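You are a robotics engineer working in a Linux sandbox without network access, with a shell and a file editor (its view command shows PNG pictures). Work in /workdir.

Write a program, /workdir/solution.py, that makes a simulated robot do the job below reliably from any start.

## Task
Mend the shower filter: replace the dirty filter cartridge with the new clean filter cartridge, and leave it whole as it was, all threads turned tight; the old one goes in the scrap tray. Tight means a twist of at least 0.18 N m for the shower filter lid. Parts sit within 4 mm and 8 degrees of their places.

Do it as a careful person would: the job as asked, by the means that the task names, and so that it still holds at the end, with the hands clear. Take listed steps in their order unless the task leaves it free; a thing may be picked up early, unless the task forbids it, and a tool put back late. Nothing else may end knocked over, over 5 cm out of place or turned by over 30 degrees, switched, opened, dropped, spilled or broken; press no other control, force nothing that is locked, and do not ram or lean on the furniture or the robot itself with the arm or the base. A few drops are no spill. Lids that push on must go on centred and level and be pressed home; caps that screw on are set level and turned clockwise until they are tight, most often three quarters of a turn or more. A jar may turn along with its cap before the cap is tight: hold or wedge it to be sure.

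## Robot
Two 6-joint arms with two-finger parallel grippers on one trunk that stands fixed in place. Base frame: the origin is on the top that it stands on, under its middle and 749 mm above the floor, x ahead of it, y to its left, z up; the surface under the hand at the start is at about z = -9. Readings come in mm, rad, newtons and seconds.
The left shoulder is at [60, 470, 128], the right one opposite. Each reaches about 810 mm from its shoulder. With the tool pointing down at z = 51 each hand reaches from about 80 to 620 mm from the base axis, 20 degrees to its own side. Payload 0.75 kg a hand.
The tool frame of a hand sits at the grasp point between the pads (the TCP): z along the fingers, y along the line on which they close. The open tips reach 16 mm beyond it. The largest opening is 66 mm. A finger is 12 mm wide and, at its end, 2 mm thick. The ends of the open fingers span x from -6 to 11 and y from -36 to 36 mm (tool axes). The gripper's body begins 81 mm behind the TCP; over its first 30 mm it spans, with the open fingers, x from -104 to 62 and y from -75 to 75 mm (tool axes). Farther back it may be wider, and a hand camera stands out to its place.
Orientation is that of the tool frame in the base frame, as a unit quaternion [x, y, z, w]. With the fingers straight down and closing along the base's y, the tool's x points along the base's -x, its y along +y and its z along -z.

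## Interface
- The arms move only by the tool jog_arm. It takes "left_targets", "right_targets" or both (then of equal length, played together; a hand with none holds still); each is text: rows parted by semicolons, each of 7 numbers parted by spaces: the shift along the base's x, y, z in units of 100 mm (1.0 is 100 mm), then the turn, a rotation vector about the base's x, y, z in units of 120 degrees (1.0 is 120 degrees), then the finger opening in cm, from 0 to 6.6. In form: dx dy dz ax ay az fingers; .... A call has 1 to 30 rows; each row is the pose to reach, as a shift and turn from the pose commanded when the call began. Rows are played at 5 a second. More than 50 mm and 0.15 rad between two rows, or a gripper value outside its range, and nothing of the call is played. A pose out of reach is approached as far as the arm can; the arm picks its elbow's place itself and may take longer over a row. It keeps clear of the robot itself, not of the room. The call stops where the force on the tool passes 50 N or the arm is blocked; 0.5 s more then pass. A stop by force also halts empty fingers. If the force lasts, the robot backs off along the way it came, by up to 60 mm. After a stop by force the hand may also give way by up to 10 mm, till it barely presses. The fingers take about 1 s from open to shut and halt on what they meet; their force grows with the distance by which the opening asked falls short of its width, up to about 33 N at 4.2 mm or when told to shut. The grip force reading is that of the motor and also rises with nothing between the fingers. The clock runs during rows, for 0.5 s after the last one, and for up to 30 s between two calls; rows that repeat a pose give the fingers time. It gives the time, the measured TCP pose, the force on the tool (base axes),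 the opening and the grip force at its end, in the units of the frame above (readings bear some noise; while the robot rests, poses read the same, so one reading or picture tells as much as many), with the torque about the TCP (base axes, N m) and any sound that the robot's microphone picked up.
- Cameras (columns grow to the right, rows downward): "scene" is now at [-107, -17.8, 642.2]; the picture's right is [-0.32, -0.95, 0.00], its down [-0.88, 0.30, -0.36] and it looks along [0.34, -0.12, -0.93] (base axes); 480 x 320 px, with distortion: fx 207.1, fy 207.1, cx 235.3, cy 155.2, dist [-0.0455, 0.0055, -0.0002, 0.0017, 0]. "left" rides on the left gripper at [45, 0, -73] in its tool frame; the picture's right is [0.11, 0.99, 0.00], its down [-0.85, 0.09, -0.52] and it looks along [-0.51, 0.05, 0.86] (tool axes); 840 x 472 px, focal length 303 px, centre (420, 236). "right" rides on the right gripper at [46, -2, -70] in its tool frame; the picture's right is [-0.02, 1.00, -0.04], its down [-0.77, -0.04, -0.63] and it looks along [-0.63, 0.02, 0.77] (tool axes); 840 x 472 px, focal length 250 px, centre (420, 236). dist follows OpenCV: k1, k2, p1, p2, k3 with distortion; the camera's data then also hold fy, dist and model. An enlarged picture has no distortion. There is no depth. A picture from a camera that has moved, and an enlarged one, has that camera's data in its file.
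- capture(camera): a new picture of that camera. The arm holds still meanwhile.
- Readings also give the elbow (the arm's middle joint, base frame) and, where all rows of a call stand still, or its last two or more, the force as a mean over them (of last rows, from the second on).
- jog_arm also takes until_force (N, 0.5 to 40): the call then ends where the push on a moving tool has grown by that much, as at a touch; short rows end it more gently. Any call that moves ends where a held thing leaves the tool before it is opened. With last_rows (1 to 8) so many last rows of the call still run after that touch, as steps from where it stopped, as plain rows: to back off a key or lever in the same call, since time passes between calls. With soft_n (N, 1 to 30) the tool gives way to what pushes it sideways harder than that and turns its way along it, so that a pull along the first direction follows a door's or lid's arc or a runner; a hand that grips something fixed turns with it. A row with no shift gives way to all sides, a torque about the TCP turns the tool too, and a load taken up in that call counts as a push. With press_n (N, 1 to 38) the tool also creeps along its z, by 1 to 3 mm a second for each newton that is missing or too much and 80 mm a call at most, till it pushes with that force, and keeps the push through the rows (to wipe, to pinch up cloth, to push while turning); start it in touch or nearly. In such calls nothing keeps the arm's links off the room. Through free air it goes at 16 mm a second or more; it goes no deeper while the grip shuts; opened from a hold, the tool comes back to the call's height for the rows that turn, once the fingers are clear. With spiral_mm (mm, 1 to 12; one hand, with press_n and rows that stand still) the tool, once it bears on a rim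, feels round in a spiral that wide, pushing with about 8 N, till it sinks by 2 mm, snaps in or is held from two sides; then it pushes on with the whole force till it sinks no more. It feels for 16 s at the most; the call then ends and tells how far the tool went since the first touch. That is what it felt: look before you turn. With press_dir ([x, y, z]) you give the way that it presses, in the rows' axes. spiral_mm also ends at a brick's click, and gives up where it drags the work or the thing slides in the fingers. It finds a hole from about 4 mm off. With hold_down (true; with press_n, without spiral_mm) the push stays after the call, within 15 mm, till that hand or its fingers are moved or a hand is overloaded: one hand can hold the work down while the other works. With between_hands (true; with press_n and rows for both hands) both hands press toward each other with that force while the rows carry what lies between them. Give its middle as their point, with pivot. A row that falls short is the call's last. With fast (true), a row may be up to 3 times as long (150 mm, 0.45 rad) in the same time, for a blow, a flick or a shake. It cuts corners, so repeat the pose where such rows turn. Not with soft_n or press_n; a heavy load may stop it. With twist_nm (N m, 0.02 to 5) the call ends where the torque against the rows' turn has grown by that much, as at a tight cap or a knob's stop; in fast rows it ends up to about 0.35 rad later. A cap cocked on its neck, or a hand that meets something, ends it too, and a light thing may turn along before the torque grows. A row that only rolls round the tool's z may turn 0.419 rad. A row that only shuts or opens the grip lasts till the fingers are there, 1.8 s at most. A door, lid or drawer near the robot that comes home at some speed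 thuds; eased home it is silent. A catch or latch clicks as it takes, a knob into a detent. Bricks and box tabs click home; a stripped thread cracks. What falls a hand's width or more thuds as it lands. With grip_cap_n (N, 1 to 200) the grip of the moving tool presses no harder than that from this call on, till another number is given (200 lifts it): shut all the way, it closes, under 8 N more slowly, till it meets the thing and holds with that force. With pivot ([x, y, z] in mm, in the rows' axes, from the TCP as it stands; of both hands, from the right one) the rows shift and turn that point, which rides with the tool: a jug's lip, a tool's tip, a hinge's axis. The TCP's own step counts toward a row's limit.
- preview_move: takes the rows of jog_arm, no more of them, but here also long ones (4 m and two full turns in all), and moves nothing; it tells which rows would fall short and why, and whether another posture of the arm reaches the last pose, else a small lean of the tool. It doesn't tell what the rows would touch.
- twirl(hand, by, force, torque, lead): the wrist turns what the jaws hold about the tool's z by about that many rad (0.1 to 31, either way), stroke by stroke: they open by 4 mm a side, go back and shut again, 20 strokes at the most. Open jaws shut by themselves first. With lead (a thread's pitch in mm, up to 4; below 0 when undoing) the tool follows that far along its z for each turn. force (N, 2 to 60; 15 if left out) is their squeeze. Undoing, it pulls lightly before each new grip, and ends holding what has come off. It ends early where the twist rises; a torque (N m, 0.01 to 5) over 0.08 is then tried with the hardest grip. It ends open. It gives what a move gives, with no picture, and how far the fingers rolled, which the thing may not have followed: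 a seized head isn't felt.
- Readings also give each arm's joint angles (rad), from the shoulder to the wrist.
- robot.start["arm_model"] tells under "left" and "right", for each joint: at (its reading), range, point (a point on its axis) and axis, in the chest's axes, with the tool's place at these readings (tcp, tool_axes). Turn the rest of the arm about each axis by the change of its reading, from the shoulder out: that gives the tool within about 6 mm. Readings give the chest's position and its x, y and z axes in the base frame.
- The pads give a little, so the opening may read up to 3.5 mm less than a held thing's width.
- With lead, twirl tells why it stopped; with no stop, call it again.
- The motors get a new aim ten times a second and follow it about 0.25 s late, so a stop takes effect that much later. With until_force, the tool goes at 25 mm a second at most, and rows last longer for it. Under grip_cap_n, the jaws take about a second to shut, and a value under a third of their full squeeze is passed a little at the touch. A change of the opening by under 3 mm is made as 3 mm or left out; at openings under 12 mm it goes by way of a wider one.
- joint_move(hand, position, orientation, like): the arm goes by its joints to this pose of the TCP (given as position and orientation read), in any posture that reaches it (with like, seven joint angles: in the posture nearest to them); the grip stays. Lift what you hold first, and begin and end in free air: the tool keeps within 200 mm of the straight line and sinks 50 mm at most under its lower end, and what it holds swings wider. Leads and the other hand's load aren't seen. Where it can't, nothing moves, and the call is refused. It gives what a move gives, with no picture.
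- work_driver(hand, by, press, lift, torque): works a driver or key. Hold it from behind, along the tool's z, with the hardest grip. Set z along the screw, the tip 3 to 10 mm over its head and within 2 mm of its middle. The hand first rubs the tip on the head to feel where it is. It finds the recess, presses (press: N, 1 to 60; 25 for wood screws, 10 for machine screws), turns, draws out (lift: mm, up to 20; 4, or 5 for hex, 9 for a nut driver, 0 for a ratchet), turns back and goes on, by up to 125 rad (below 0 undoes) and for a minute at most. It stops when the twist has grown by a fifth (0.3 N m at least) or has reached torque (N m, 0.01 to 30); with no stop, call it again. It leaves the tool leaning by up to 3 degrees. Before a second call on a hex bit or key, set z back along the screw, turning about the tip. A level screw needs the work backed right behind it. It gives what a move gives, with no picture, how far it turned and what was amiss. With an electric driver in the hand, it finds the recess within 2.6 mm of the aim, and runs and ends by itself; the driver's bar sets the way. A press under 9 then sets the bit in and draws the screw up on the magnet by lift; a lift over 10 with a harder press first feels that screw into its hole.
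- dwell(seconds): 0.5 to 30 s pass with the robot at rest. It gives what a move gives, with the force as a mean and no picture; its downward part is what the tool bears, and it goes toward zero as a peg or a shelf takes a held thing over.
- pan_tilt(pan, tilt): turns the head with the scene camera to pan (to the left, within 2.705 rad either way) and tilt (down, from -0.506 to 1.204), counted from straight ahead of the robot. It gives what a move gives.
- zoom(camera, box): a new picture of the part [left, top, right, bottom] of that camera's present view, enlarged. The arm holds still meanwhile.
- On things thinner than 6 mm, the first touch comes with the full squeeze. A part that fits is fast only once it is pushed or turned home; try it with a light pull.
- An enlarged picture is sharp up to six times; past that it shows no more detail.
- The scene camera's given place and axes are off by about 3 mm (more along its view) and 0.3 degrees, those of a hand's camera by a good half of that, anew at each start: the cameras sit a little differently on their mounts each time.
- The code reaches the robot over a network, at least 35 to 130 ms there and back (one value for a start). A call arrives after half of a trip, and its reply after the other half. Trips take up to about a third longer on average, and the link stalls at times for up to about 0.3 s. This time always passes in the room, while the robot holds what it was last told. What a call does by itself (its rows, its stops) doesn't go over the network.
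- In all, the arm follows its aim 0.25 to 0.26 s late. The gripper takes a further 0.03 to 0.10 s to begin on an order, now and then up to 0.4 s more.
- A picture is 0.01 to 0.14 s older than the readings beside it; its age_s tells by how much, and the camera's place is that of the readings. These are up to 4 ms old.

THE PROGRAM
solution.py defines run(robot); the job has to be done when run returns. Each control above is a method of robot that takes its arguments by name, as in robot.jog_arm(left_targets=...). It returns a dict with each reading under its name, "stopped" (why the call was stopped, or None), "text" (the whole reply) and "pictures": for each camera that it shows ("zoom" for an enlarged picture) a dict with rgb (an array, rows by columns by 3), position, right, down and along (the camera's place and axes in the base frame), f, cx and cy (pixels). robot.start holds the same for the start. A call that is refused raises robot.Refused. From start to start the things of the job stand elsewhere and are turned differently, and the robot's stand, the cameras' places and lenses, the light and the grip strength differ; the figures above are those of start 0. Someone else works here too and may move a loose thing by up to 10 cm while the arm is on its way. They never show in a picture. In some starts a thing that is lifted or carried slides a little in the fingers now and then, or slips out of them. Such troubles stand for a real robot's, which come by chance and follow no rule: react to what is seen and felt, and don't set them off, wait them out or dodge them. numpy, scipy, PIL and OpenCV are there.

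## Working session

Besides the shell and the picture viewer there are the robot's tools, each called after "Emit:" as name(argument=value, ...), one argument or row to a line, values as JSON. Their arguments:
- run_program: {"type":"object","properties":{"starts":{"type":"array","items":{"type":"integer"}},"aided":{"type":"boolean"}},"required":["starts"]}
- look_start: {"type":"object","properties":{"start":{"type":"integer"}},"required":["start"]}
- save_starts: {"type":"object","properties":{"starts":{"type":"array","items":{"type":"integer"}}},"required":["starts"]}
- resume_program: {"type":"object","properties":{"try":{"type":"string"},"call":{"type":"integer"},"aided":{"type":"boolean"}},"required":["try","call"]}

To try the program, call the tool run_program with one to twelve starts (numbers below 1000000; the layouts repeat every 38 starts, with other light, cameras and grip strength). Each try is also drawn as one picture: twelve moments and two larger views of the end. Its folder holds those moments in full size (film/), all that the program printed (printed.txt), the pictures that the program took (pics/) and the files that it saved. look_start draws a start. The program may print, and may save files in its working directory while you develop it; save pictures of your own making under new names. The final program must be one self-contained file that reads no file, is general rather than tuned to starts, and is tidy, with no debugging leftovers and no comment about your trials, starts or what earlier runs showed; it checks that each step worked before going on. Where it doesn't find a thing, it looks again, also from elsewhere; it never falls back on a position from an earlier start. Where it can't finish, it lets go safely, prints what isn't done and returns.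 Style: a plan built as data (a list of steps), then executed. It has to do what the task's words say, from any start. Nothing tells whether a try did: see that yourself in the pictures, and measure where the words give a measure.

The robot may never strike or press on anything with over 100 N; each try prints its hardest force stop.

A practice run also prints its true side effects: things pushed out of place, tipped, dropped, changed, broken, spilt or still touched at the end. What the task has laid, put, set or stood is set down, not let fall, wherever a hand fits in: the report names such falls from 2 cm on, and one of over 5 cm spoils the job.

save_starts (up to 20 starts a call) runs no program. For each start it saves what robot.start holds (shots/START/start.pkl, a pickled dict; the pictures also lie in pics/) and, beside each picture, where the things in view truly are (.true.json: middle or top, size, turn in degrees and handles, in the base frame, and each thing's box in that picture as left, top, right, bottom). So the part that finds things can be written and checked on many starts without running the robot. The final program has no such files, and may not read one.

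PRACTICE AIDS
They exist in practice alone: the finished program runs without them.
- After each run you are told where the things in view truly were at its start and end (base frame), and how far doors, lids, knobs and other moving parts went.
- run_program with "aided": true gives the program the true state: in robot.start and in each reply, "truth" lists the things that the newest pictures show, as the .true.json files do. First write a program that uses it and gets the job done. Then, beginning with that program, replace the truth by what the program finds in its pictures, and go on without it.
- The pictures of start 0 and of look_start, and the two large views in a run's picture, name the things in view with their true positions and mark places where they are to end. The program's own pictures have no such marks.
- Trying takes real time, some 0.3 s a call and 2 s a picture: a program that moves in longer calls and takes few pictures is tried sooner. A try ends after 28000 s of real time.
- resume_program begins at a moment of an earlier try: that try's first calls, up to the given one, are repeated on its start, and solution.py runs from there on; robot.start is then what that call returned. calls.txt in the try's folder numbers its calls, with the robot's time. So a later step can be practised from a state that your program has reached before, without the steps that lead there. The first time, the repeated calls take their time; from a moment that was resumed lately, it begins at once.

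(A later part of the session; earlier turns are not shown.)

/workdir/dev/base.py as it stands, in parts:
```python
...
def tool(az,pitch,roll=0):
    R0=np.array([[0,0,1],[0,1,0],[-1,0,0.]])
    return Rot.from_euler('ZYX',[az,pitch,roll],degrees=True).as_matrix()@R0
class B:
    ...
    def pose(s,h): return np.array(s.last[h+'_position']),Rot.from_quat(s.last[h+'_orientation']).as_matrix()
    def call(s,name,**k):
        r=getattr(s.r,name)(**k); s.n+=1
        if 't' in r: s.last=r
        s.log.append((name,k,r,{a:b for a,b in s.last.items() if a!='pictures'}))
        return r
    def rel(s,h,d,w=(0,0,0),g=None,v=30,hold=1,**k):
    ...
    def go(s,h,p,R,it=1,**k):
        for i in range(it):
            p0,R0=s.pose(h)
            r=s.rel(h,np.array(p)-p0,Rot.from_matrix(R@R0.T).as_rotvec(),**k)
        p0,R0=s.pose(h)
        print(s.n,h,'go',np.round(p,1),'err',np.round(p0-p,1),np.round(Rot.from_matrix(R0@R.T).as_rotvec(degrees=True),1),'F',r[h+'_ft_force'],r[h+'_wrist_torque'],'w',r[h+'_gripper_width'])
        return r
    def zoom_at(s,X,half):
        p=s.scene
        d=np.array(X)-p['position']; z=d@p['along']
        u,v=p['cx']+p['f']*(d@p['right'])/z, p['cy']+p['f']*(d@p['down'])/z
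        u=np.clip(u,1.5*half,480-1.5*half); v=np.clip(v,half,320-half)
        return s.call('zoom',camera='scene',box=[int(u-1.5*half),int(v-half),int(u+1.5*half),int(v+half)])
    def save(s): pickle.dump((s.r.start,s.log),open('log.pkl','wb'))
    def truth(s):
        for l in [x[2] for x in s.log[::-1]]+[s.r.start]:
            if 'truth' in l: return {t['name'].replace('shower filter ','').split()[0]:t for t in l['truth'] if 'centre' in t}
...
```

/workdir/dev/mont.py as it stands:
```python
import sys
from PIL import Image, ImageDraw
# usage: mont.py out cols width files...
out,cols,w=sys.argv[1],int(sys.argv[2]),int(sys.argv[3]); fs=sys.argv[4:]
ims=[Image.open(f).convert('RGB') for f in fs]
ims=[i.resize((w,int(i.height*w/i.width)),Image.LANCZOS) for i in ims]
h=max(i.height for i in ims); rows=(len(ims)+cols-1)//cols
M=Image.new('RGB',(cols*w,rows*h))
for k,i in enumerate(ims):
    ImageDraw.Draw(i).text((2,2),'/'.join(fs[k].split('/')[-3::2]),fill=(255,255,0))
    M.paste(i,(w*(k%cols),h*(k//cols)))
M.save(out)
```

```bash
cd /workdir && cat >> dev/base.py <<'E'
    def hzoom(s,h,X,k):
        p=s.call('capture',camera=h)['pictures'][h]
        d=np.array(X)-p['position']; z=d@p['along']
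        u,v=p['cx']+p['f']*(d@p['right'])/z, p['cy']+p['f']*(d@p['down'])/z
        a,b=420/k,236/k; u=np.clip(u,a,840-a); v=np.clip(v,b,472-b)
        return s.call('zoom',camera=h,box=[int(u-a),int(v-b),int(u+a),int(v+b)])
import builtins
_f=open('out.txt','w')
def print(*a): builtins.print(*a,file=_f,flush=True)
E
cat dev/base.py > solution.py; cat >> solution.py <<'E'
def run(robot):
    b=B(robot)
    b.scene=robot.start['pictures']['scene']
    T=b.truth(); C=np.array(T['clean']['centre']); top=T['clean']['foot_top_z'][1]; F=np.array(T['housing']['centre'])
    b.zoom_at(C,26); b.zoom_at(F+[0,0,30],26)
    h='left'; o='right'
    d=np.array([0,-1.,0])
    b.go(h,C-90*d+[0,0,150],tool(-60,70))
    b.go(h,C-50*np.array([.5,-.866,0])+[0,0,10],tool(-60,40),it=2)
    b.hzoom(h,C,1.8); b.hzoom(h,C+[0,0,48],5)
    b.rel(h,[0,0,100]); b.go(h,[300,420,250],tool(0,90))
    d=np.array([np.cos(np.radians(85)),np.sin(np.radians(85)),0])
    b.go(o,F-90*d+[0,0,150],tool(75,50))
    b.go(o,F-70*d+[0,0,30],tool(85,40),it=2)
    b.hzoom(o,F+[0,0,30],1.5); b.hzoom(o,F+[0,0,-25],3.5); b.hzoom(o,F+[0,0,30],3.5)
    b.go(o,F-70*d+[0,0,85],tool(85,40),it=2); b.hzoom(o,F+[0,0,90],3.5)
    b.go(o,[220,-60,220],tool(70,70))
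    for p,R in (([220,-20,220],tool(70,80)),([240,40,220],tool(70,70,40)),([240,60,220],tool(70,70,-40)),([230,120,200],tool(74,55)),([280,150,180],tool(105,55)),([230,100,200],tool(74,40)),([250,-150,220],tool(60,70))):
        b.go(o,p,R); b.call('capture',camera=o)
    b.save()
E
```

```text
(no output)
```

Emit:
run_program(
  starts=[1],
  aided=true,
)

```text
start 1: the program ran to its end; ended at 37 s after 39 calls; force stops 0; side effects: none; picture: runs/007_start1/film.png
truly, at the start (base frame, mm): shower filter housing middle [200.0, 39.0, 41.0], turned 75.0 degrees; clean filter cartridge middle [222.0, 189.0, 50.0], turned 126.0 degrees; shower filter lid middle [200.0, 39.0, 108.0], turned -173.0 degrees; dirty filter cartridge middle [200.0, 39.0, 65.0], turned 75.0 degrees; scrap tray top [88.0, -157.0, 3.0], turned 80.0 degrees; scrap tray middle [88.0, -157.0, 13.0], turned 80.0 degrees
truly, at the end (base frame, mm): shower filter housing middle [200.0, 39.0, 41.0], turned 75.0 degrees; clean filter cartridge middle [222.0, 189.0, 50.0], turned 126.0 degrees; shower filter lid middle [200.0, 39.0, 108.0], turned -173.0 degrees; dirty filter cartridge middle [200.0, 39.0, 65.0], turned 75.0 degrees; scrap tray top [88.0, -157.0, 3.0], turned 80.0 degrees; scrap tray middle [88.0, -157.0, 13.0], turned 80.0 degrees
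```

```bash
cd /workdir && ls runs/007_start1/pics/*zoom.png | tr '\n' ' '; python3 dev/mont.py dev/v.png 2 840 $(ls runs/007_start1/pics/*zoom.png | sed -n '3,8p')
```

```text
runs/007_start1/pics/001_zoom.png runs/007_start1/pics/002_zoom.png runs/007_start1/pics/008_zoom.png runs/007_start1/pics/010_zoom.png runs/007_start1/pics/019_zoom.png runs/007_start1/pics/021_zoom.png runs/007_start1/pics/023_zoom.png runs/007_start1/pics/027_zoom.png 
```

View /workdir/dev/v.png

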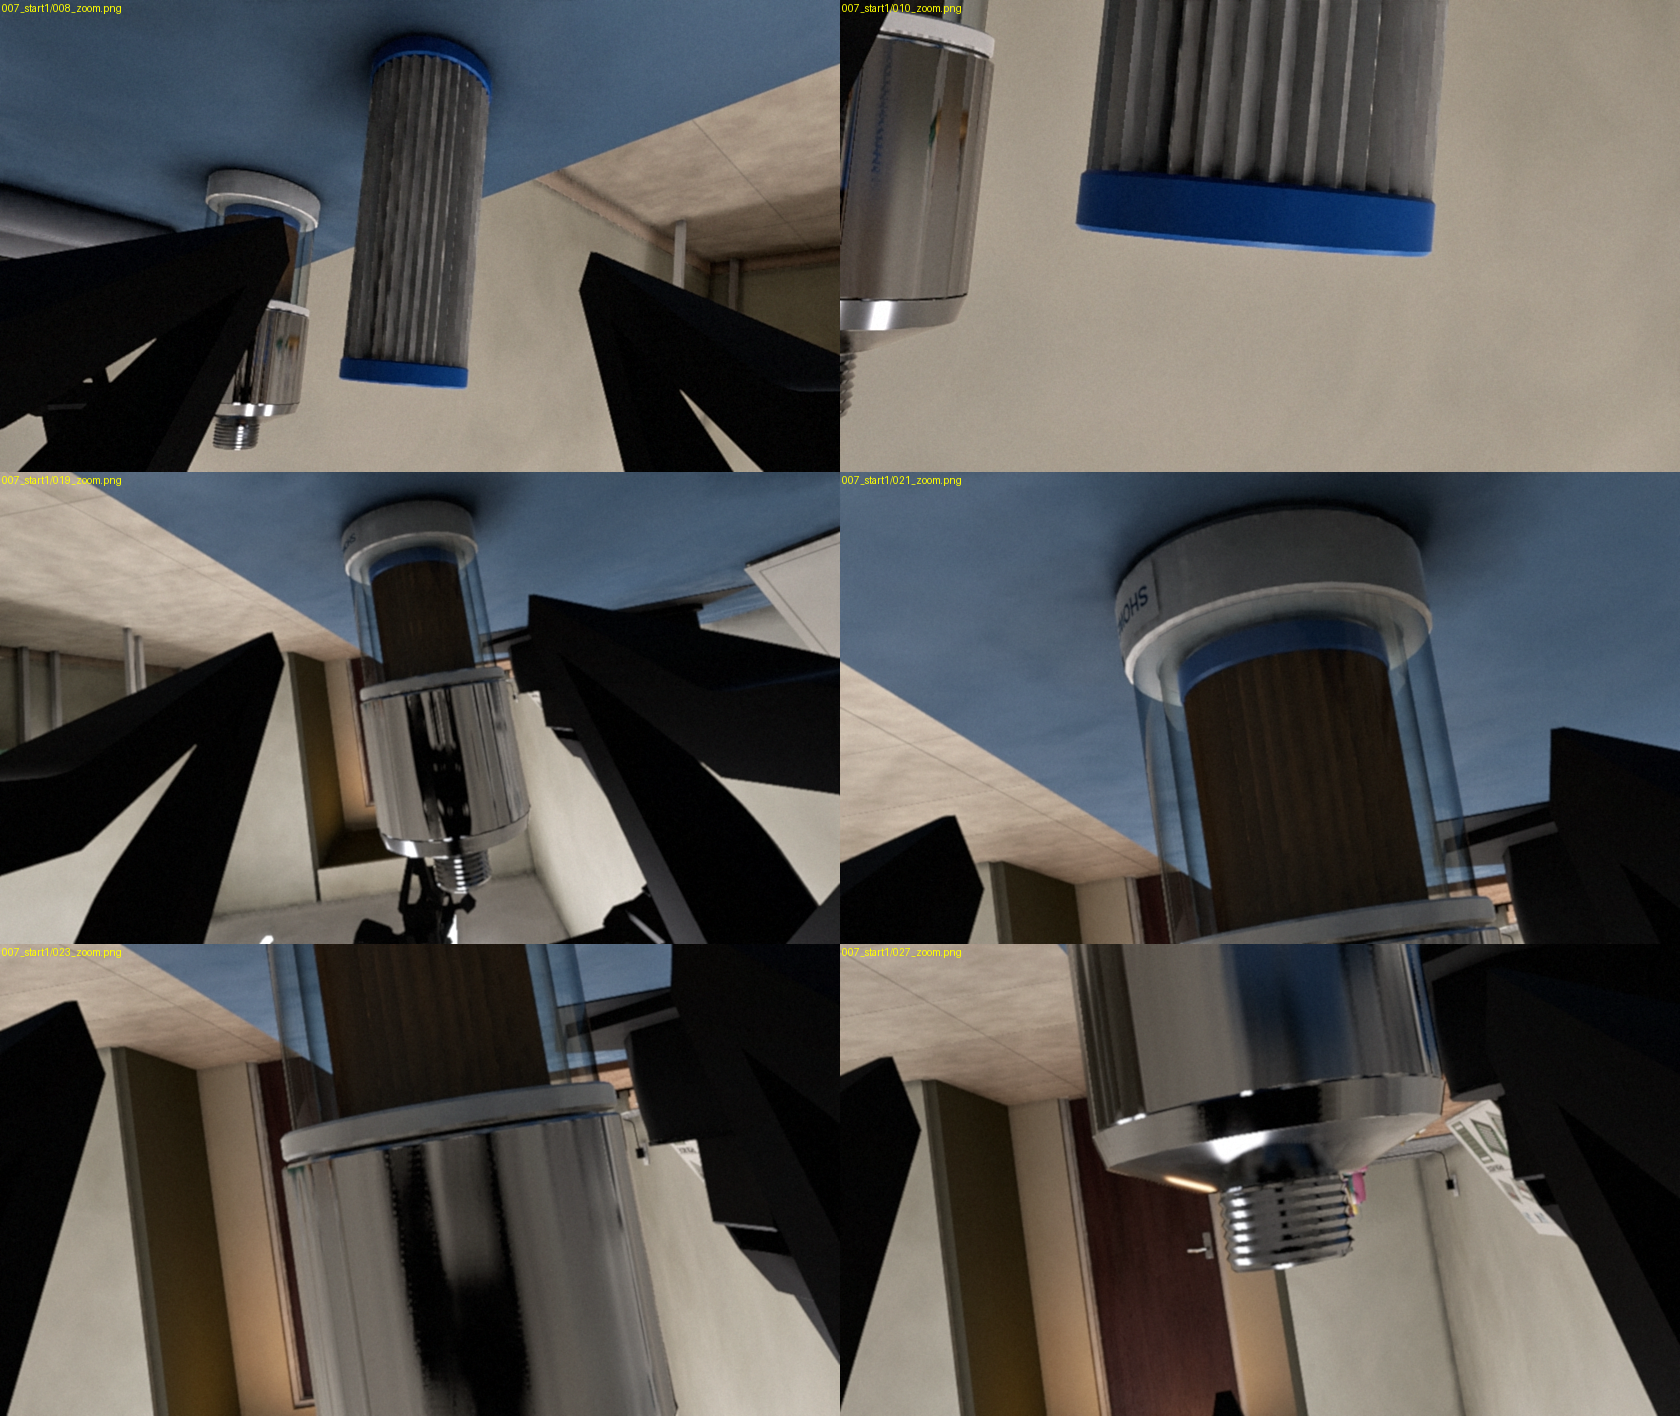

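```bash
cd /workdir && mkdir -p src && cat > src/a_kin.py <<'E'
import itertools
import math
from dataclasses import dataclass, field, replace

import cv2
import numpy as np
from scipy.optimize import least_squares
from scipy.spatial.transform import Rotation

UP = np.array([0.0, 0.0, 1.0])
SIDES = ("left", "right")


# ---------------------------------------------------------------- geometry

def unit(v):
    return v / (np.linalg.norm(v, axis=-1, keepdims=True) + 1e-12)


def length(v):
    return float(np.linalg.norm(v))


def wrap(angle):
    return (angle + math.pi) % (2 * math.pi) - math.pi


def heading(angle):
    return np.array([math.cos(angle), math.sin(angle), 0.0])


def turn(vector):
    return Rotation.from_rotvec(vector).as_matrix()


def turn_vector(matrix):
    return Rotation.from_matrix(matrix).as_rotvec()


def degrees_between(a, b):
    return math.degrees(math.atan2(length(np.cross(a, b)), a @ b))


def turn_onto(a, b):
    """The smallest rotation that takes direction a to direction b."""
    return turn(unit(np.cross(a, b)) * math.radians(degrees_between(a, b)))


def across(axis):
    """Two unit vectors square to the axis and to each other."""
    first = unit(np.cross(axis, np.eye(3)[np.argmin(np.abs(axis))]))
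    return first, np.cross(axis, first)


def about(index, angle):
    c, s = math.cos(angle), math.sin(angle)
    i, j = (index + 1) % 3, (index + 2) % 3
    matrix = np.eye(3)
    matrix[i, i], matrix[j, j], matrix[i, j], matrix[j, i] = c, c, -s, s
    return matrix


@dataclass(frozen=True, eq=False)
class Pose:
    p: np.ndarray
    R: np.ndarray

    def __matmul__(self, other):
        return Pose(self.p + self.R @ other.p, self.R @ other.R)

    def inverse(self):
        return Pose(-self.p @ self.R, self.R.T)

    def apply(self, points):
        return self.p + points @ self.R.T

    def shifted(self, by):
        return Pose(self.p + by, self.R)

    def backed(self, distance):
        return self.shifted(-distance * self.R[:, 2])

    def turned(self, matrix, pivot):
        return Pose(pivot + matrix @ (self.p - pivot), matrix @ self.R)

    def toward(self, other, share):
        spin = turn_vector(other.R @ self.R.T)
        return Pose(self.p + share * (other.p - self.p), turn(share * spin) @ self.R)

    def gap(self, other):
        """Distance (mm) and angle (rad) to another pose."""
        return length(other.p - self.p), length(turn_vector(other.R @ self.R.T))


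# -------------------------------------------------------------- kinematics

SHOULDER = {"left": np.array([60.0, 470.0, 128.0]), "right": np.array([60.0, -470.0, 128.0])}
LINKS = np.array([[0, 0, 0], [0, 0, 0], [59.55, 0, 300], [200, 0, 0], [100, 0, 0], [0, 0, 0]])
JOINT_AXES = (2, 1, 1, 0, 1, 0)
JOINT_ZERO = np.array([0, 0, math.pi / 2, 0, 0, 0])
JOINT_LOW = np.array([-2.9, -1.7, 0.35, -2.9, -1.72, -2.9])
JOINT_HIGH = np.array([2.9, 1.14, 2.95, 2.9, 2.12, 2.9])
UPPER_ARM, FOREARM, HAND = length(LINKS[2]), 300.0, 199.75
WRIST_TO_TOOL = np.array([[0.0, 0, 1], [0, 1, 0], [-1, 0, 0]])


def tool_axes(azimuth, pitch):
    """Fingers along the azimuth (rad), pitched down (degrees), closing on a level line."""
    return about(2, azimuth) @ about(1, math.radians(pitch)) @ WRIST_TO_TOOL


def bearing(side, point):
    return math.atan2(point[1] - SHOULDER[side][1], point[0] - SHOULDER[side][0])


def link_frames(side, joints):
    """The frames of the six links and, last, of the tool."""
    frames, frame = [], Pose(SHOULDER[side], np.eye(3))
    for link, axis, angle in zip(LINKS, JOINT_AXES, joints - JOINT_ZERO):
        frame = frame @ Pose(link, about(axis, angle))
        frames.append(frame)
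    return frames + [frame @ Pose(np.array([HAND, 0, 0]), WRIST_TO_TOOL)]


def forward(side, joints):
    return link_frames(side, joints)[-1]


def inverse(side, pose, near=None):
    """Elbow-up joint angles for a tool pose, with the wrist nearest to `near`; None if out of reach."""
    wrist = pose.p - HAND * pose.R[:, 2] - SHOULDER[side]
    span = length(wrist)
    if not 120 < span < UPPER_ARM + FOREARM - 4:
        return None
    waist = math.atan2(wrist[1], wrist[0])
    rise = math.asin(wrist[2] / span)
    upper = rise + math.acos((UPPER_ARM ** 2 + span ** 2 - FOREARM ** 2) / (2 * UPPER_ARM * span))
    dip = math.acos((FOREARM ** 2 + span ** 2 - UPPER_ARM ** 2) / (2 * FOREARM * span)) - rise
    shoulder = math.atan2(LINKS[2, 2], LINKS[2, 0]) - upper
    rest = (about(2, waist) @ about(1, dip)).T @ pose.R @ WRIST_TO_TOOL.T
    wanted = 0.0 if near is None else near[3]
    roll = math.atan2(rest[1, 0], -rest[2, 0]) if rest[0, 0] < 0.99999 else wanted
    if abs(wrap(roll - wanted)) > math.pi / 2:
        roll = wrap(roll + math.pi)
    rest = about(0, roll).T @ rest
    joints = np.array([waist, shoulder, dip - shoulder + math.pi / 2, roll,
                       math.atan2(-rest[2, 0], rest[0, 0]), math.atan2(-rest[1, 2], rest[1, 1])])
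    return joints if np.all(joints > JOINT_LOW) and np.all(joints < JOINT_HIGH) else None


E
cat > src/b_parts.py <<'E'
# --------------------------------------------------------------- the parts
# Proportions in mm at scale 1; the scale itself is measured at run time.

CARTRIDGE_R, CARTRIDGE_H, CAP_H = 18.5, 95.0, 4.8
HOUSING_R, HOUSING_H, WALL_R, FLOOR_H = 28.0, 78.0, 26.8, 14.0
COLLAR_LOW, LID_SEAT = 62.2, 66.4
LID_R, LID_H, NIPPLE_R, NIPPLE_H = 28.5, 70.0, 10.0, 13.0


@dataclass(frozen=True)
class Shape:
    """A round part, described by the edges that it shows."""
    profile: tuple      # (height, radius) of what is opaque
    circles: tuple      # (radius, height)
    walls: tuple        # (radius, from, to)
    loose_above: float = math.inf   # what lies above this height may stand a little higher

    @property
    def height(self):
        return self.profile[-1][0]

    @property
    def radius(self):
        return max(r for _, r in self.profile)

    def under(self, other, z, loose=False):
        """This shape with another one standing on it at height z."""
        return Shape(self.profile + tuple((h + z, r) for h, r in other.profile),
                     self.circles + tuple((r, h + z) for r, h in other.circles if h > 1),
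                     self.walls + tuple((r, a + z, b + z) for r, a, b in other.walls),
                     z + 1 if loose else math.inf)


CARTRIDGE = Shape(
    ((0, CARTRIDGE_R), (CARTRIDGE_H, CARTRIDGE_R)),
    ((CARTRIDGE_R, 0.4), (CARTRIDGE_R, CAP_H), (CARTRIDGE_R, CARTRIDGE_H - CAP_H),
     (CARTRIDGE_R, CARTRIDGE_H - 0.4), (9.0, CARTRIDGE_H), (9.0, 0.0)),
    ((18.1, CAP_H, CARTRIDGE_H - CAP_H),))
LID = Shape(
    ((0, LID_R), (47.0, LID_R), (52.0, 26.8), (LID_H - NIPPLE_H, NIPPLE_R), (LID_H, NIPPLE_R)),
    ((LID_R, 0.4), (LID_R, 47.0), (26.8, 52.0), (9.6, LID_H), (6.0, LID_H)),
    ((LID_R, 1.0, 47.0), (NIPPLE_R, LID_H - NIPPLE_H, LID_H)))
BOWL = Shape(
    ((0, HOUSING_R), (FLOOR_H, HOUSING_R), (FLOOR_H, CARTRIDGE_R), (COLLAR_LOW, CARTRIDGE_R),
     (COLLAR_LOW, HOUSING_R), (LID_SEAT, HOUSING_R)),
    ((HOUSING_R, 0.5), (HOUSING_R, FLOOR_H - 0.4), (CARTRIDGE_R, FLOOR_H + 0.2),
     (HOUSING_R, COLLAR_LOW), (HOUSING_R, LID_SEAT - 0.3)),
    ((HOUSING_R, 1.0, FLOOR_H), (18.1, FLOOR_H + CAP_H, COLLAR_LOW)))
FILTER = BOWL.under(LID, LID_SEAT, loose=True)


@dataclass(frozen=True, eq=False)
class Body:
    """A shape at a place: the middle of its foot, and its axis."""
    shape: Shape
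    foot: np.ndarray
    axis: np.ndarray
    scale: float
    play: float = 0.0   # how far its loose upper part stands high

    def at(self, height):
        return self.foot + self.axis * height * self.scale

    @property
    def middle(self):
        return self.at(self.shape.height / 2)

    @property
    def top(self):
        return self.at(self.shape.height) + self.play * self.axis

    @property
    def radius(self):
        return self.shape.radius * self.scale

    def moved(self, pose):
        return replace(self, foot=pose.apply(self.foot), axis=pose.R @ self.axis)

    def outline(self, eye, spacing=2.0):
        """Points on the edges that show from the eye, their directions, and which of them are loose."""
        shape = self.shape
        frame = np.array([*across(self.axis), self.axis])
        eye = frame @ (eye - self.foot) / self.scale
        points, tangents = [], []
        for r, z in shape.circles:
            a = np.linspace(0, 2 * math.pi, int(2 * math.pi * max(r, 12) / spacing), endpoint=False)
            points.append(np.c_[r * np.cos(a), r * np.sin(a), np.full(len(a), z)])
            tangents.append(np.c_[-np.sin(a), np.cos(a), np.zeros(len(a))])
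        for (r, low, high), sign in itertools.product(shape.walls, (-1, 1)):
            if length(eye[:2]) > 1.1 * r:
                a = math.atan2(eye[1], eye[0]) + sign * math.acos(r / length(eye[:2]))
                foreshortened = length(eye[:2]) / length(eye - UP * low)
                z = np.arange(low + 1, high, spacing / foreshortened)
                points.append(r * heading(a) + np.outer(z, UP))
                tangents.append(np.tile(UP, (len(z), 1)))
        points, tangents = np.vstack(points), np.vstack(tangents)
        sight = points[:, None] + unit(eye - points)[:, None] * np.geomspace(0.25, 140, 50)[:, None]
        solid = np.interp(sight[..., 2], *zip(*shape.profile), left=0, right=0)
        shows = ~(np.hypot(sight[..., 0], sight[..., 1]) < solid - 0.7).any(1)
        loose = points[shows, 2] > shape.loose_above
        placed = self.foot + self.scale * points[shows] @ frame + np.outer(loose * self.play, self.axis)
        return placed, tangents[shows] @ frame, loose


E
cat > src/c_view.py <<'E'
# ------------------------------------------------------------------ vision

def sample(image, pixels):
    """The image at pixel positions (rows by columns by 2); zero outside it."""
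    return cv2.remap(image, np.clip(pixels, -9, 9999).astype(np.float32), None, cv2.INTER_LINEAR)


@dataclass
class Fit:
    """A body fitted to a picture, in the camera's frame."""
    body: Body
    weight: np.ndarray  # whitens an error in (middle, axis)
    quality: float      # share of its outline that lies on edges
    play_sd: float


class View:
    """An undistorted picture. Points and bodies are given in its camera's frame."""

    def __init__(self, picture, camera, joints=None):
        self.rgb = picture["rgb"].astype(np.float32)
        self.f = picture["f"]
        self.centre = np.array([picture["cx"], picture["cy"]])
        self.size = np.array(self.rgb.shape[1::-1])
        self.camera, self.joints = camera, joints
        self.read_pose = Pose(np.array(picture["position"], float), Rotation.from_matrix(
            np.column_stack([picture[k] for k in ("right", "down", "along")])).as_matrix())
        smooth = cv2.GaussianBlur(self.rgb, (0, 0), 1.0)
        self.dx = cv2.Sobel(smooth, -1, 1, 0, scale=0.125)
        self.dy = cv2.Sobel(smooth, -1, 0, 1, scale=0.125)
        self.grain = 1.0 + 2.5 * float(np.median(np.sqrt((self.dx ** 2 + self.dy ** 2).sum(2))))
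        self.open = np.ones(self.rgb.shape[:2], np.float32)

    def pixels(self, points):
        return self.centre + self.f * points[..., :2] / np.maximum(points[..., 2:], 1.0)

    def rays(self, pixels):
        flat = (np.asarray(pixels, float) - self.centre) / self.f
        return np.concatenate([flat, np.ones_like(flat[..., :1])], -1)

    def trace(self, points, tangents):
        """Pixel positions and normals of edge points."""
        pixels = self.pixels(points)
        along = unit(self.pixels(points + 0.1 * tangents) - pixels)
        return pixels, along[..., ::-1] * [1, -1]

    def edge_field(self, blur):
        """Edge directions as doubled angles, of length near 1 on any clear edge."""
        xx, yy, xy = (self.dx ** 2).sum(2), (self.dy ** 2).sum(2), (self.dx * self.dy).sum(2)
        energy = xx + yy
        norm = 0.5 * (energy + cv2.GaussianBlur(energy, (0, 0), 2.0)) + self.grain ** 2
        return cv2.GaussianBlur(np.dstack([xx - yy, 2 * xy]) * (self.open / norm)[..., None], (0, 0), blur)

    @staticmethod
    def agreement(edges, pixels, normals):
        """How well each row of outline pixels lies along the edge field."""
        doubled = np.stack([normals[..., 0] ** 2 - normals[..., 1] ** 2,
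                            2 * normals[..., 0] * normals[..., 1]], -1)
        return (sample(edges, pixels) * doubled).sum(-1).mean(-1)

    def search(self, body, reach):
        """The body moved, by up to `reach` mm, to where its outline suits the picture best."""
        per_mm = self.f / body.middle[2]
        step = max(1.0, 0.5 * per_mm, reach * per_mm / 45)
        edges = self.edge_field(max(1.0, 0.8 * step))
        line = np.arange(-reach * per_mm, reach * per_mm + step, step)
        shifts = np.stack(np.meshgrid(line, line), -1).reshape(-1, 2)
        shifts = shifts[np.hypot(*shifts.T) <= reach * per_mm + step]
        sight, best = unit(body.middle), (-math.inf, body)
        stretch = min(0.08, 0.6 * reach / length(body.middle))
        for far, roll in itertools.product((0, -stretch, stretch) if stretch > 0.02 else (0,),
                                           (0, -0.06, 0.06) if stretch > 0.05 else (0,)):
            tried = body.moved(Pose(far * body.middle, turn(roll * sight)))
            pixels, normals = self.trace(*tried.outline(np.zeros(3), 3.0)[:2])
            scores = self.agreement(edges, pixels + shifts[:, None], normals)
            if scores.max() > best[0]:
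                aim = unit(self.rays(self.pixels(tried.middle) + shifts[scores.argmax()]))
                best = scores.max(), tried.moved(Pose(np.zeros(3), turn_onto(sight, aim)))
        return best[1]

    def nearest_edges(self, pixels, normals, reach):
        """For each outline pixel: the offset to the edge along its normal, and that edge's clarity."""
        offsets = np.arange(-math.ceil(2 * reach) - 2, math.ceil(2 * reach) + 3) * 0.5
        probes = pixels[:, None] + normals[:, None] * offsets[:, None]
        dx, dy = sample(self.dx, probes), sample(self.dy, probes)
        nx, ny = normals[:, None, :1], normals[:, None, 1:]
        slope = np.linalg.norm(dx * nx + dy * ny, axis=2)
        askew = np.linalg.norm(dx * ny - dy * nx, axis=2)[:, 1:-1]
        before, here, after = slope[:, :-2], slope[:, 1:-1], slope[:, 2:]
        peak = (here >= before) & (here > after) & (here > 1.5 * askew)
        merit = peak * here / (here + 3 * self.grain) * np.exp(-(offsets[1:-1] / reach) ** 2)
        pick = np.arange(len(pixels)), merit.argmax(1)
        bend = np.minimum(before[pick] - 2 * here[pick] + after[pick], -1e-6)
        found = offsets[1:-1][pick[1]] + 0.25 * np.clip((before[pick] - after[pick]) / bend, -1, 1)
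        return found, peak[pick] * here[pick] ** 2 / (here[pick] ** 2 + self.grain ** 2)

    def fit(self, body, lean_sd=5.0):
        """Draw the body's outline onto the edges near it; None if too little of it is in sight."""
        first = body
        px = max(1.0, 0.3 * self.f / length(body.middle))
        prior = 1 / np.array([25, 25, 25, math.radians(lean_sd), math.radians(lean_sd), 1.5]) ** 2
        for reach in px * np.array([7, 7, 5, 4, 3, 2.5, 2, 2, 2]):
            points, tangents, loose = body.outline(np.zeros(3))
            pixels, normals = self.trace(points, tangents)
            in_sight = (sample(self.open, pixels[None])[0] > 0.99) & (points[:, 2] > 10)
            if in_sight.sum() < 40:
                return None
            miss, clarity = self.nearest_edges(pixels, normals, reach)
            trust = in_sight * clarity / (1 + (miss / (0.4 * reach)) ** 2) / (1.5 * px) ** 2
            pull = np.c_[self.f * normals, -((pixels - self.centre) * normals).sum(1)] / points[:, 2:]
            leans = np.array(across(body.axis))
            jacobian = np.c_[pull, np.cross(points - body.middle, pull) @ np.cross(body.axis, leans).T,
                             loose * (pull @ body.axis)]
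            information = jacobian.T @ (jacobian * trust[:, None])
            drift = np.r_[body.middle - first.middle, leans @ (body.axis - first.axis), body.play - first.play]
            step = np.linalg.solve(information + np.diag(prior), jacobian.T @ (trust * miss) - prior * drift)
            axis = unit(body.axis + step[3:5] @ leans)
            foot = body.middle + step[:3] - axis * body.scale * body.shape.height / 2
            body = replace(body, foot=foot, axis=axis, play=body.play + step[5])
        spread = np.linalg.inv(information + np.diag(prior * [1, 1, 1, 0, 0, 1] + [0, 0, 0, 9, 9, 0]))
        floor = np.diag([0.3, 0.3, 0.3, 0.007, 0.007]) ** 2
        floor[:3, :3] += np.outer(body.middle, body.middle) * 0.006 ** 2
        whiten = np.linalg.inv(np.linalg.cholesky(spread[:5, :5] + floor))
        quality = (clarity * (np.abs(miss) < 1.2 * px))[in_sight].sum() / max(in_sight.sum(), 0.4 * len(points))
        return Fit(body, np.c_[whiten[:, :3], whiten[:, 3:] @ leans], float(quality), math.sqrt(spread[5, 5]))


E
cat > dev/lib.py <<'E'
import glob,pickle,json,sys
for _f in sorted(glob.glob('/workdir/src/[a-y]_*.py')): exec(compile(open(_f).read(),_f,'exec'))
np.set_printoptions(precision=2,suppress=True,linewidth=200)
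def load(run): return pickle.load(open(f'/workdir/runs/{run}/log.pkl','rb'))
def truths(st,log=()):
    T={}
    for r in [st]+[l[2] for l in log]:
        for t in r.get('truth',[]):
            if 'centre' in t: T.setdefault(t['name'].replace('shower filter ','').split()[0],t)
    return T
def draw(view,bodies,size=400,text=''):
    pts=[view.pixels(b.outline(np.zeros(3))[0]) for b in bodies]
    P=np.clip(np.vstack(pts),0,view.size); c=(P.min(0)+P.max(0))/2; h=max(20,(P.max(0)-P.min(0)).max()*.6); k=size/2/h
    M=np.array([[k,0,size/2-k*c[0]],[0,k,size/2-k*c[1]]])
    im=cv2.warpAffine((255*(view.rgb[...,::-1]/255)**.7).astype(np.uint8),M,(size,size),flags=cv2.INTER_CUBIC)
    for p,col in zip(pts[::-1],((0,255,0),(0,0,255),(0,255,255))):
        for u,v in p@M[:,:2].T+M[:,2]:
            if 0<=u<size-1 and 0<=v<size-1: im[int(round(v)),int(round(u))]=col
    cv2.putText(im,text,(2,14),0,.45,(0,255,255),1)
    return im
def sheet(ims,cols,out='/workdir/dev/v.png'):
    ims=list(ims); ims+= [np.zeros_like(ims[0])]*(-len(ims)%cols)
    cv2.imwrite(out,np.vstack([np.hstack(ims[i:i+cols]) for i in range(0,len(ims),cols)]))
E
cat > dev/t1.py <<'E'
exec(open('/workdir/dev/lib.py').read())
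import time
ims=[]
for run in ('007_start1','004_start0'):
    if run[:3]=='007':
        st,log=load(run); T=truths(st); pics=[(i,k['camera'],p) for i,(n,k,r,l) in enumerate(log) for p in r['pictures'].values()]
    else: continue
    s=T['clean']['size'][2]/95
    for i,c,p in pics:
        v=View(p,c)
        for name,sh in (('clean',CARTRIDGE),('housing',FILTER)):
            b=Body(sh,np.array(T[name]['centre'][:2]+T[name]['foot_top_z'][:1]),UP,s).moved(v.read_pose.inverse())
            u=v.pixels(b.middle)
            if not ((u>0).all() and (u<v.size).all()): continue
            t=time.time(); b1=v.search(b,8 if c=='scene' else 12+.1*length(b.middle)); f=v.fit(b1)
            if f is None: continue
            w=f.body.moved(v.read_pose)
            print(i,c,name,'q %.2f'%f.quality,w.foot,w.axis*57.3,'%.2f %.2f'%(w.play,f.play_sd),'%.2fs'%(time.time()-t))
            ims.append(draw(v,[f.body],320,f'{i} {f.quality:.2f}'))
sheet(ims[:30],6)
E
python3 dev/t1.py
```

```text
0 scene clean q 0.73 [227.01 189.85  -3.22] [-0.79 -0.09 57.29] 0.00 1.50 0.03s
1 scene housing q 0.66 [202.87  37.32  -0.49] [-1.15  0.12 57.29] 1.71 0.51 0.05s
5 left clean q 0.54 [223.43 181.08  -3.85] [ 0.28 -0.3  57.3 ] 0.00 1.50 0.33s
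5 left housing q 0.50 [194.81  36.16  -8.1 ] [ 0.44 -0.66 57.29] 0.78 0.57 0.47s
6 left clean q 0.64 [220.36 190.94  -3.61] [ 0.54 -1.32 57.28] 0.00 1.50 0.28s
6 left housing q 0.53 [195.22  35.23  -7.53] [ 0.38 -0.09 57.3 ] 0.80 0.33 0.63s
7 left clean q 0.53 [224.24 178.56  -3.78] [-0.03  0.61 57.3 ] 0.00 1.50 0.27s
7 left housing q 0.51 [194.61  35.35  -8.32] [ 0.55 -0.94 57.29] 1.19 0.58 0.43s
8 left housing q 0.53 [193.84  44.41  -6.64] [ 0.33 -1.19 57.29] -1.29 0.55 0.65s
14 right clean q 0.53 [217.81 194.23  40.79] [-1.31  2.39 57.24] 0.00 1.50 0.18s
14 right housing q 0.62 [195.53  37.16  -7.66] [-1.14  0.91 57.28] 0.64 0.32 0.53s
15 right clean q 0.51 [217.16 189.9   41.6 ] [-1.4   2.18 57.24] 0.00 1.50 0.26s
15 right housing q 0.62 [195.44  37.14  -7.13] [-1.16  0.49 57.29] 0.05 0.22 0.61s
16 right clean q 0.54 [217.82 193.73  40.64] [-1.29  3.02 57.21] 0.00 1.50 0.18s
16 right housing q 0.64 [195.48  37.13  -7.61] [-1.11  0.86 57.28] 0.56 0.32 0.55s
17 right clean q 0.33 [224.49 155.21 -38.69] [-0.15  6.53 56.93] 0.00 1.50 0.30s
18 right clean q 0.54 [217.92 194.71  40.61] [-1.3   2.81 57.22] 0.00 1.50 0.18s
18 right housing q 0.64 [195.59  37.62  -7.48] [-1.21  0.48 57.29] 0.54 0.31 0.54s
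19 right clean q 0.39 [217.04 191.72  40.76] [-0.91  5.07 57.07] 0.00 1.50 0.29s
19 right housing q 0.47 [198.91  47.29  -8.93] [-2.04  2.96 57.19] -1.18 0.47 0.65s
22 right clean q 0.44 [247.16 210.37   4.24] [-4.15  2.02 57.11] 0.00 1.50 0.21s
22 right housing q 0.63 [201.55  41.15  -3.03] [-1.87 -0.48 57.27] 0.78 0.31 0.55s
23 right clean q 0.38 [239.81 191.33  13.03] [-2.01 -0.06 57.26] 0.00 1.50 0.32s
26 right clean q 0.70 [232.89 210.36   0.47] [-2.16 -2.01 57.22] 0.00 1.50 0.20s
26 right housing q 0.61 [207.37  50.05   3.27] [-2.29 -1.63 57.23] -0.24 0.92 0.45s
28 right clean q 0.80 [226.1  201.96   3.85] [-1.48 -1.02 57.27] 0.00 1.50 0.25s
28 right housing q 0.54 [197.37  51.62  -2.42] [ 0.13 -1.19 57.29] 0.50 1.47 0.48s
30 right clean q 0.67 [229.42 210.61  -0.06] [-1.73 -2.86 57.2 ] 0.00 1.50 0.20s
30 right housing q 0.68 [204.53  52.81   2.54] [-1.65 -2.25 57.23] -0.76 1.08 0.52s
32 right clean q 0.75 [223.27 205.05   2.95] [-1.62 -2.8  57.21] 0.00 1.50 0.29s
34 right clean q 0.65 [223.45 203.43  -1.66] [-0.65 -1.54 57.28] 0.00 1.50 0.30s
36 right clean q 0.75 [219.92 207.25   4.7 ] [-1.59 -3.68 57.16] 0.00 1.50 0.31s
38 right clean q 0.27 [272.49 170.16 -18.84] [-4.78  2.37 57.05] 0.00 1.50 0.21s
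38 right housing q 0.37 [209.51  43.56   8.35] [-0.97 -2.9  57.22] 0.61 0.94 0.48s
```

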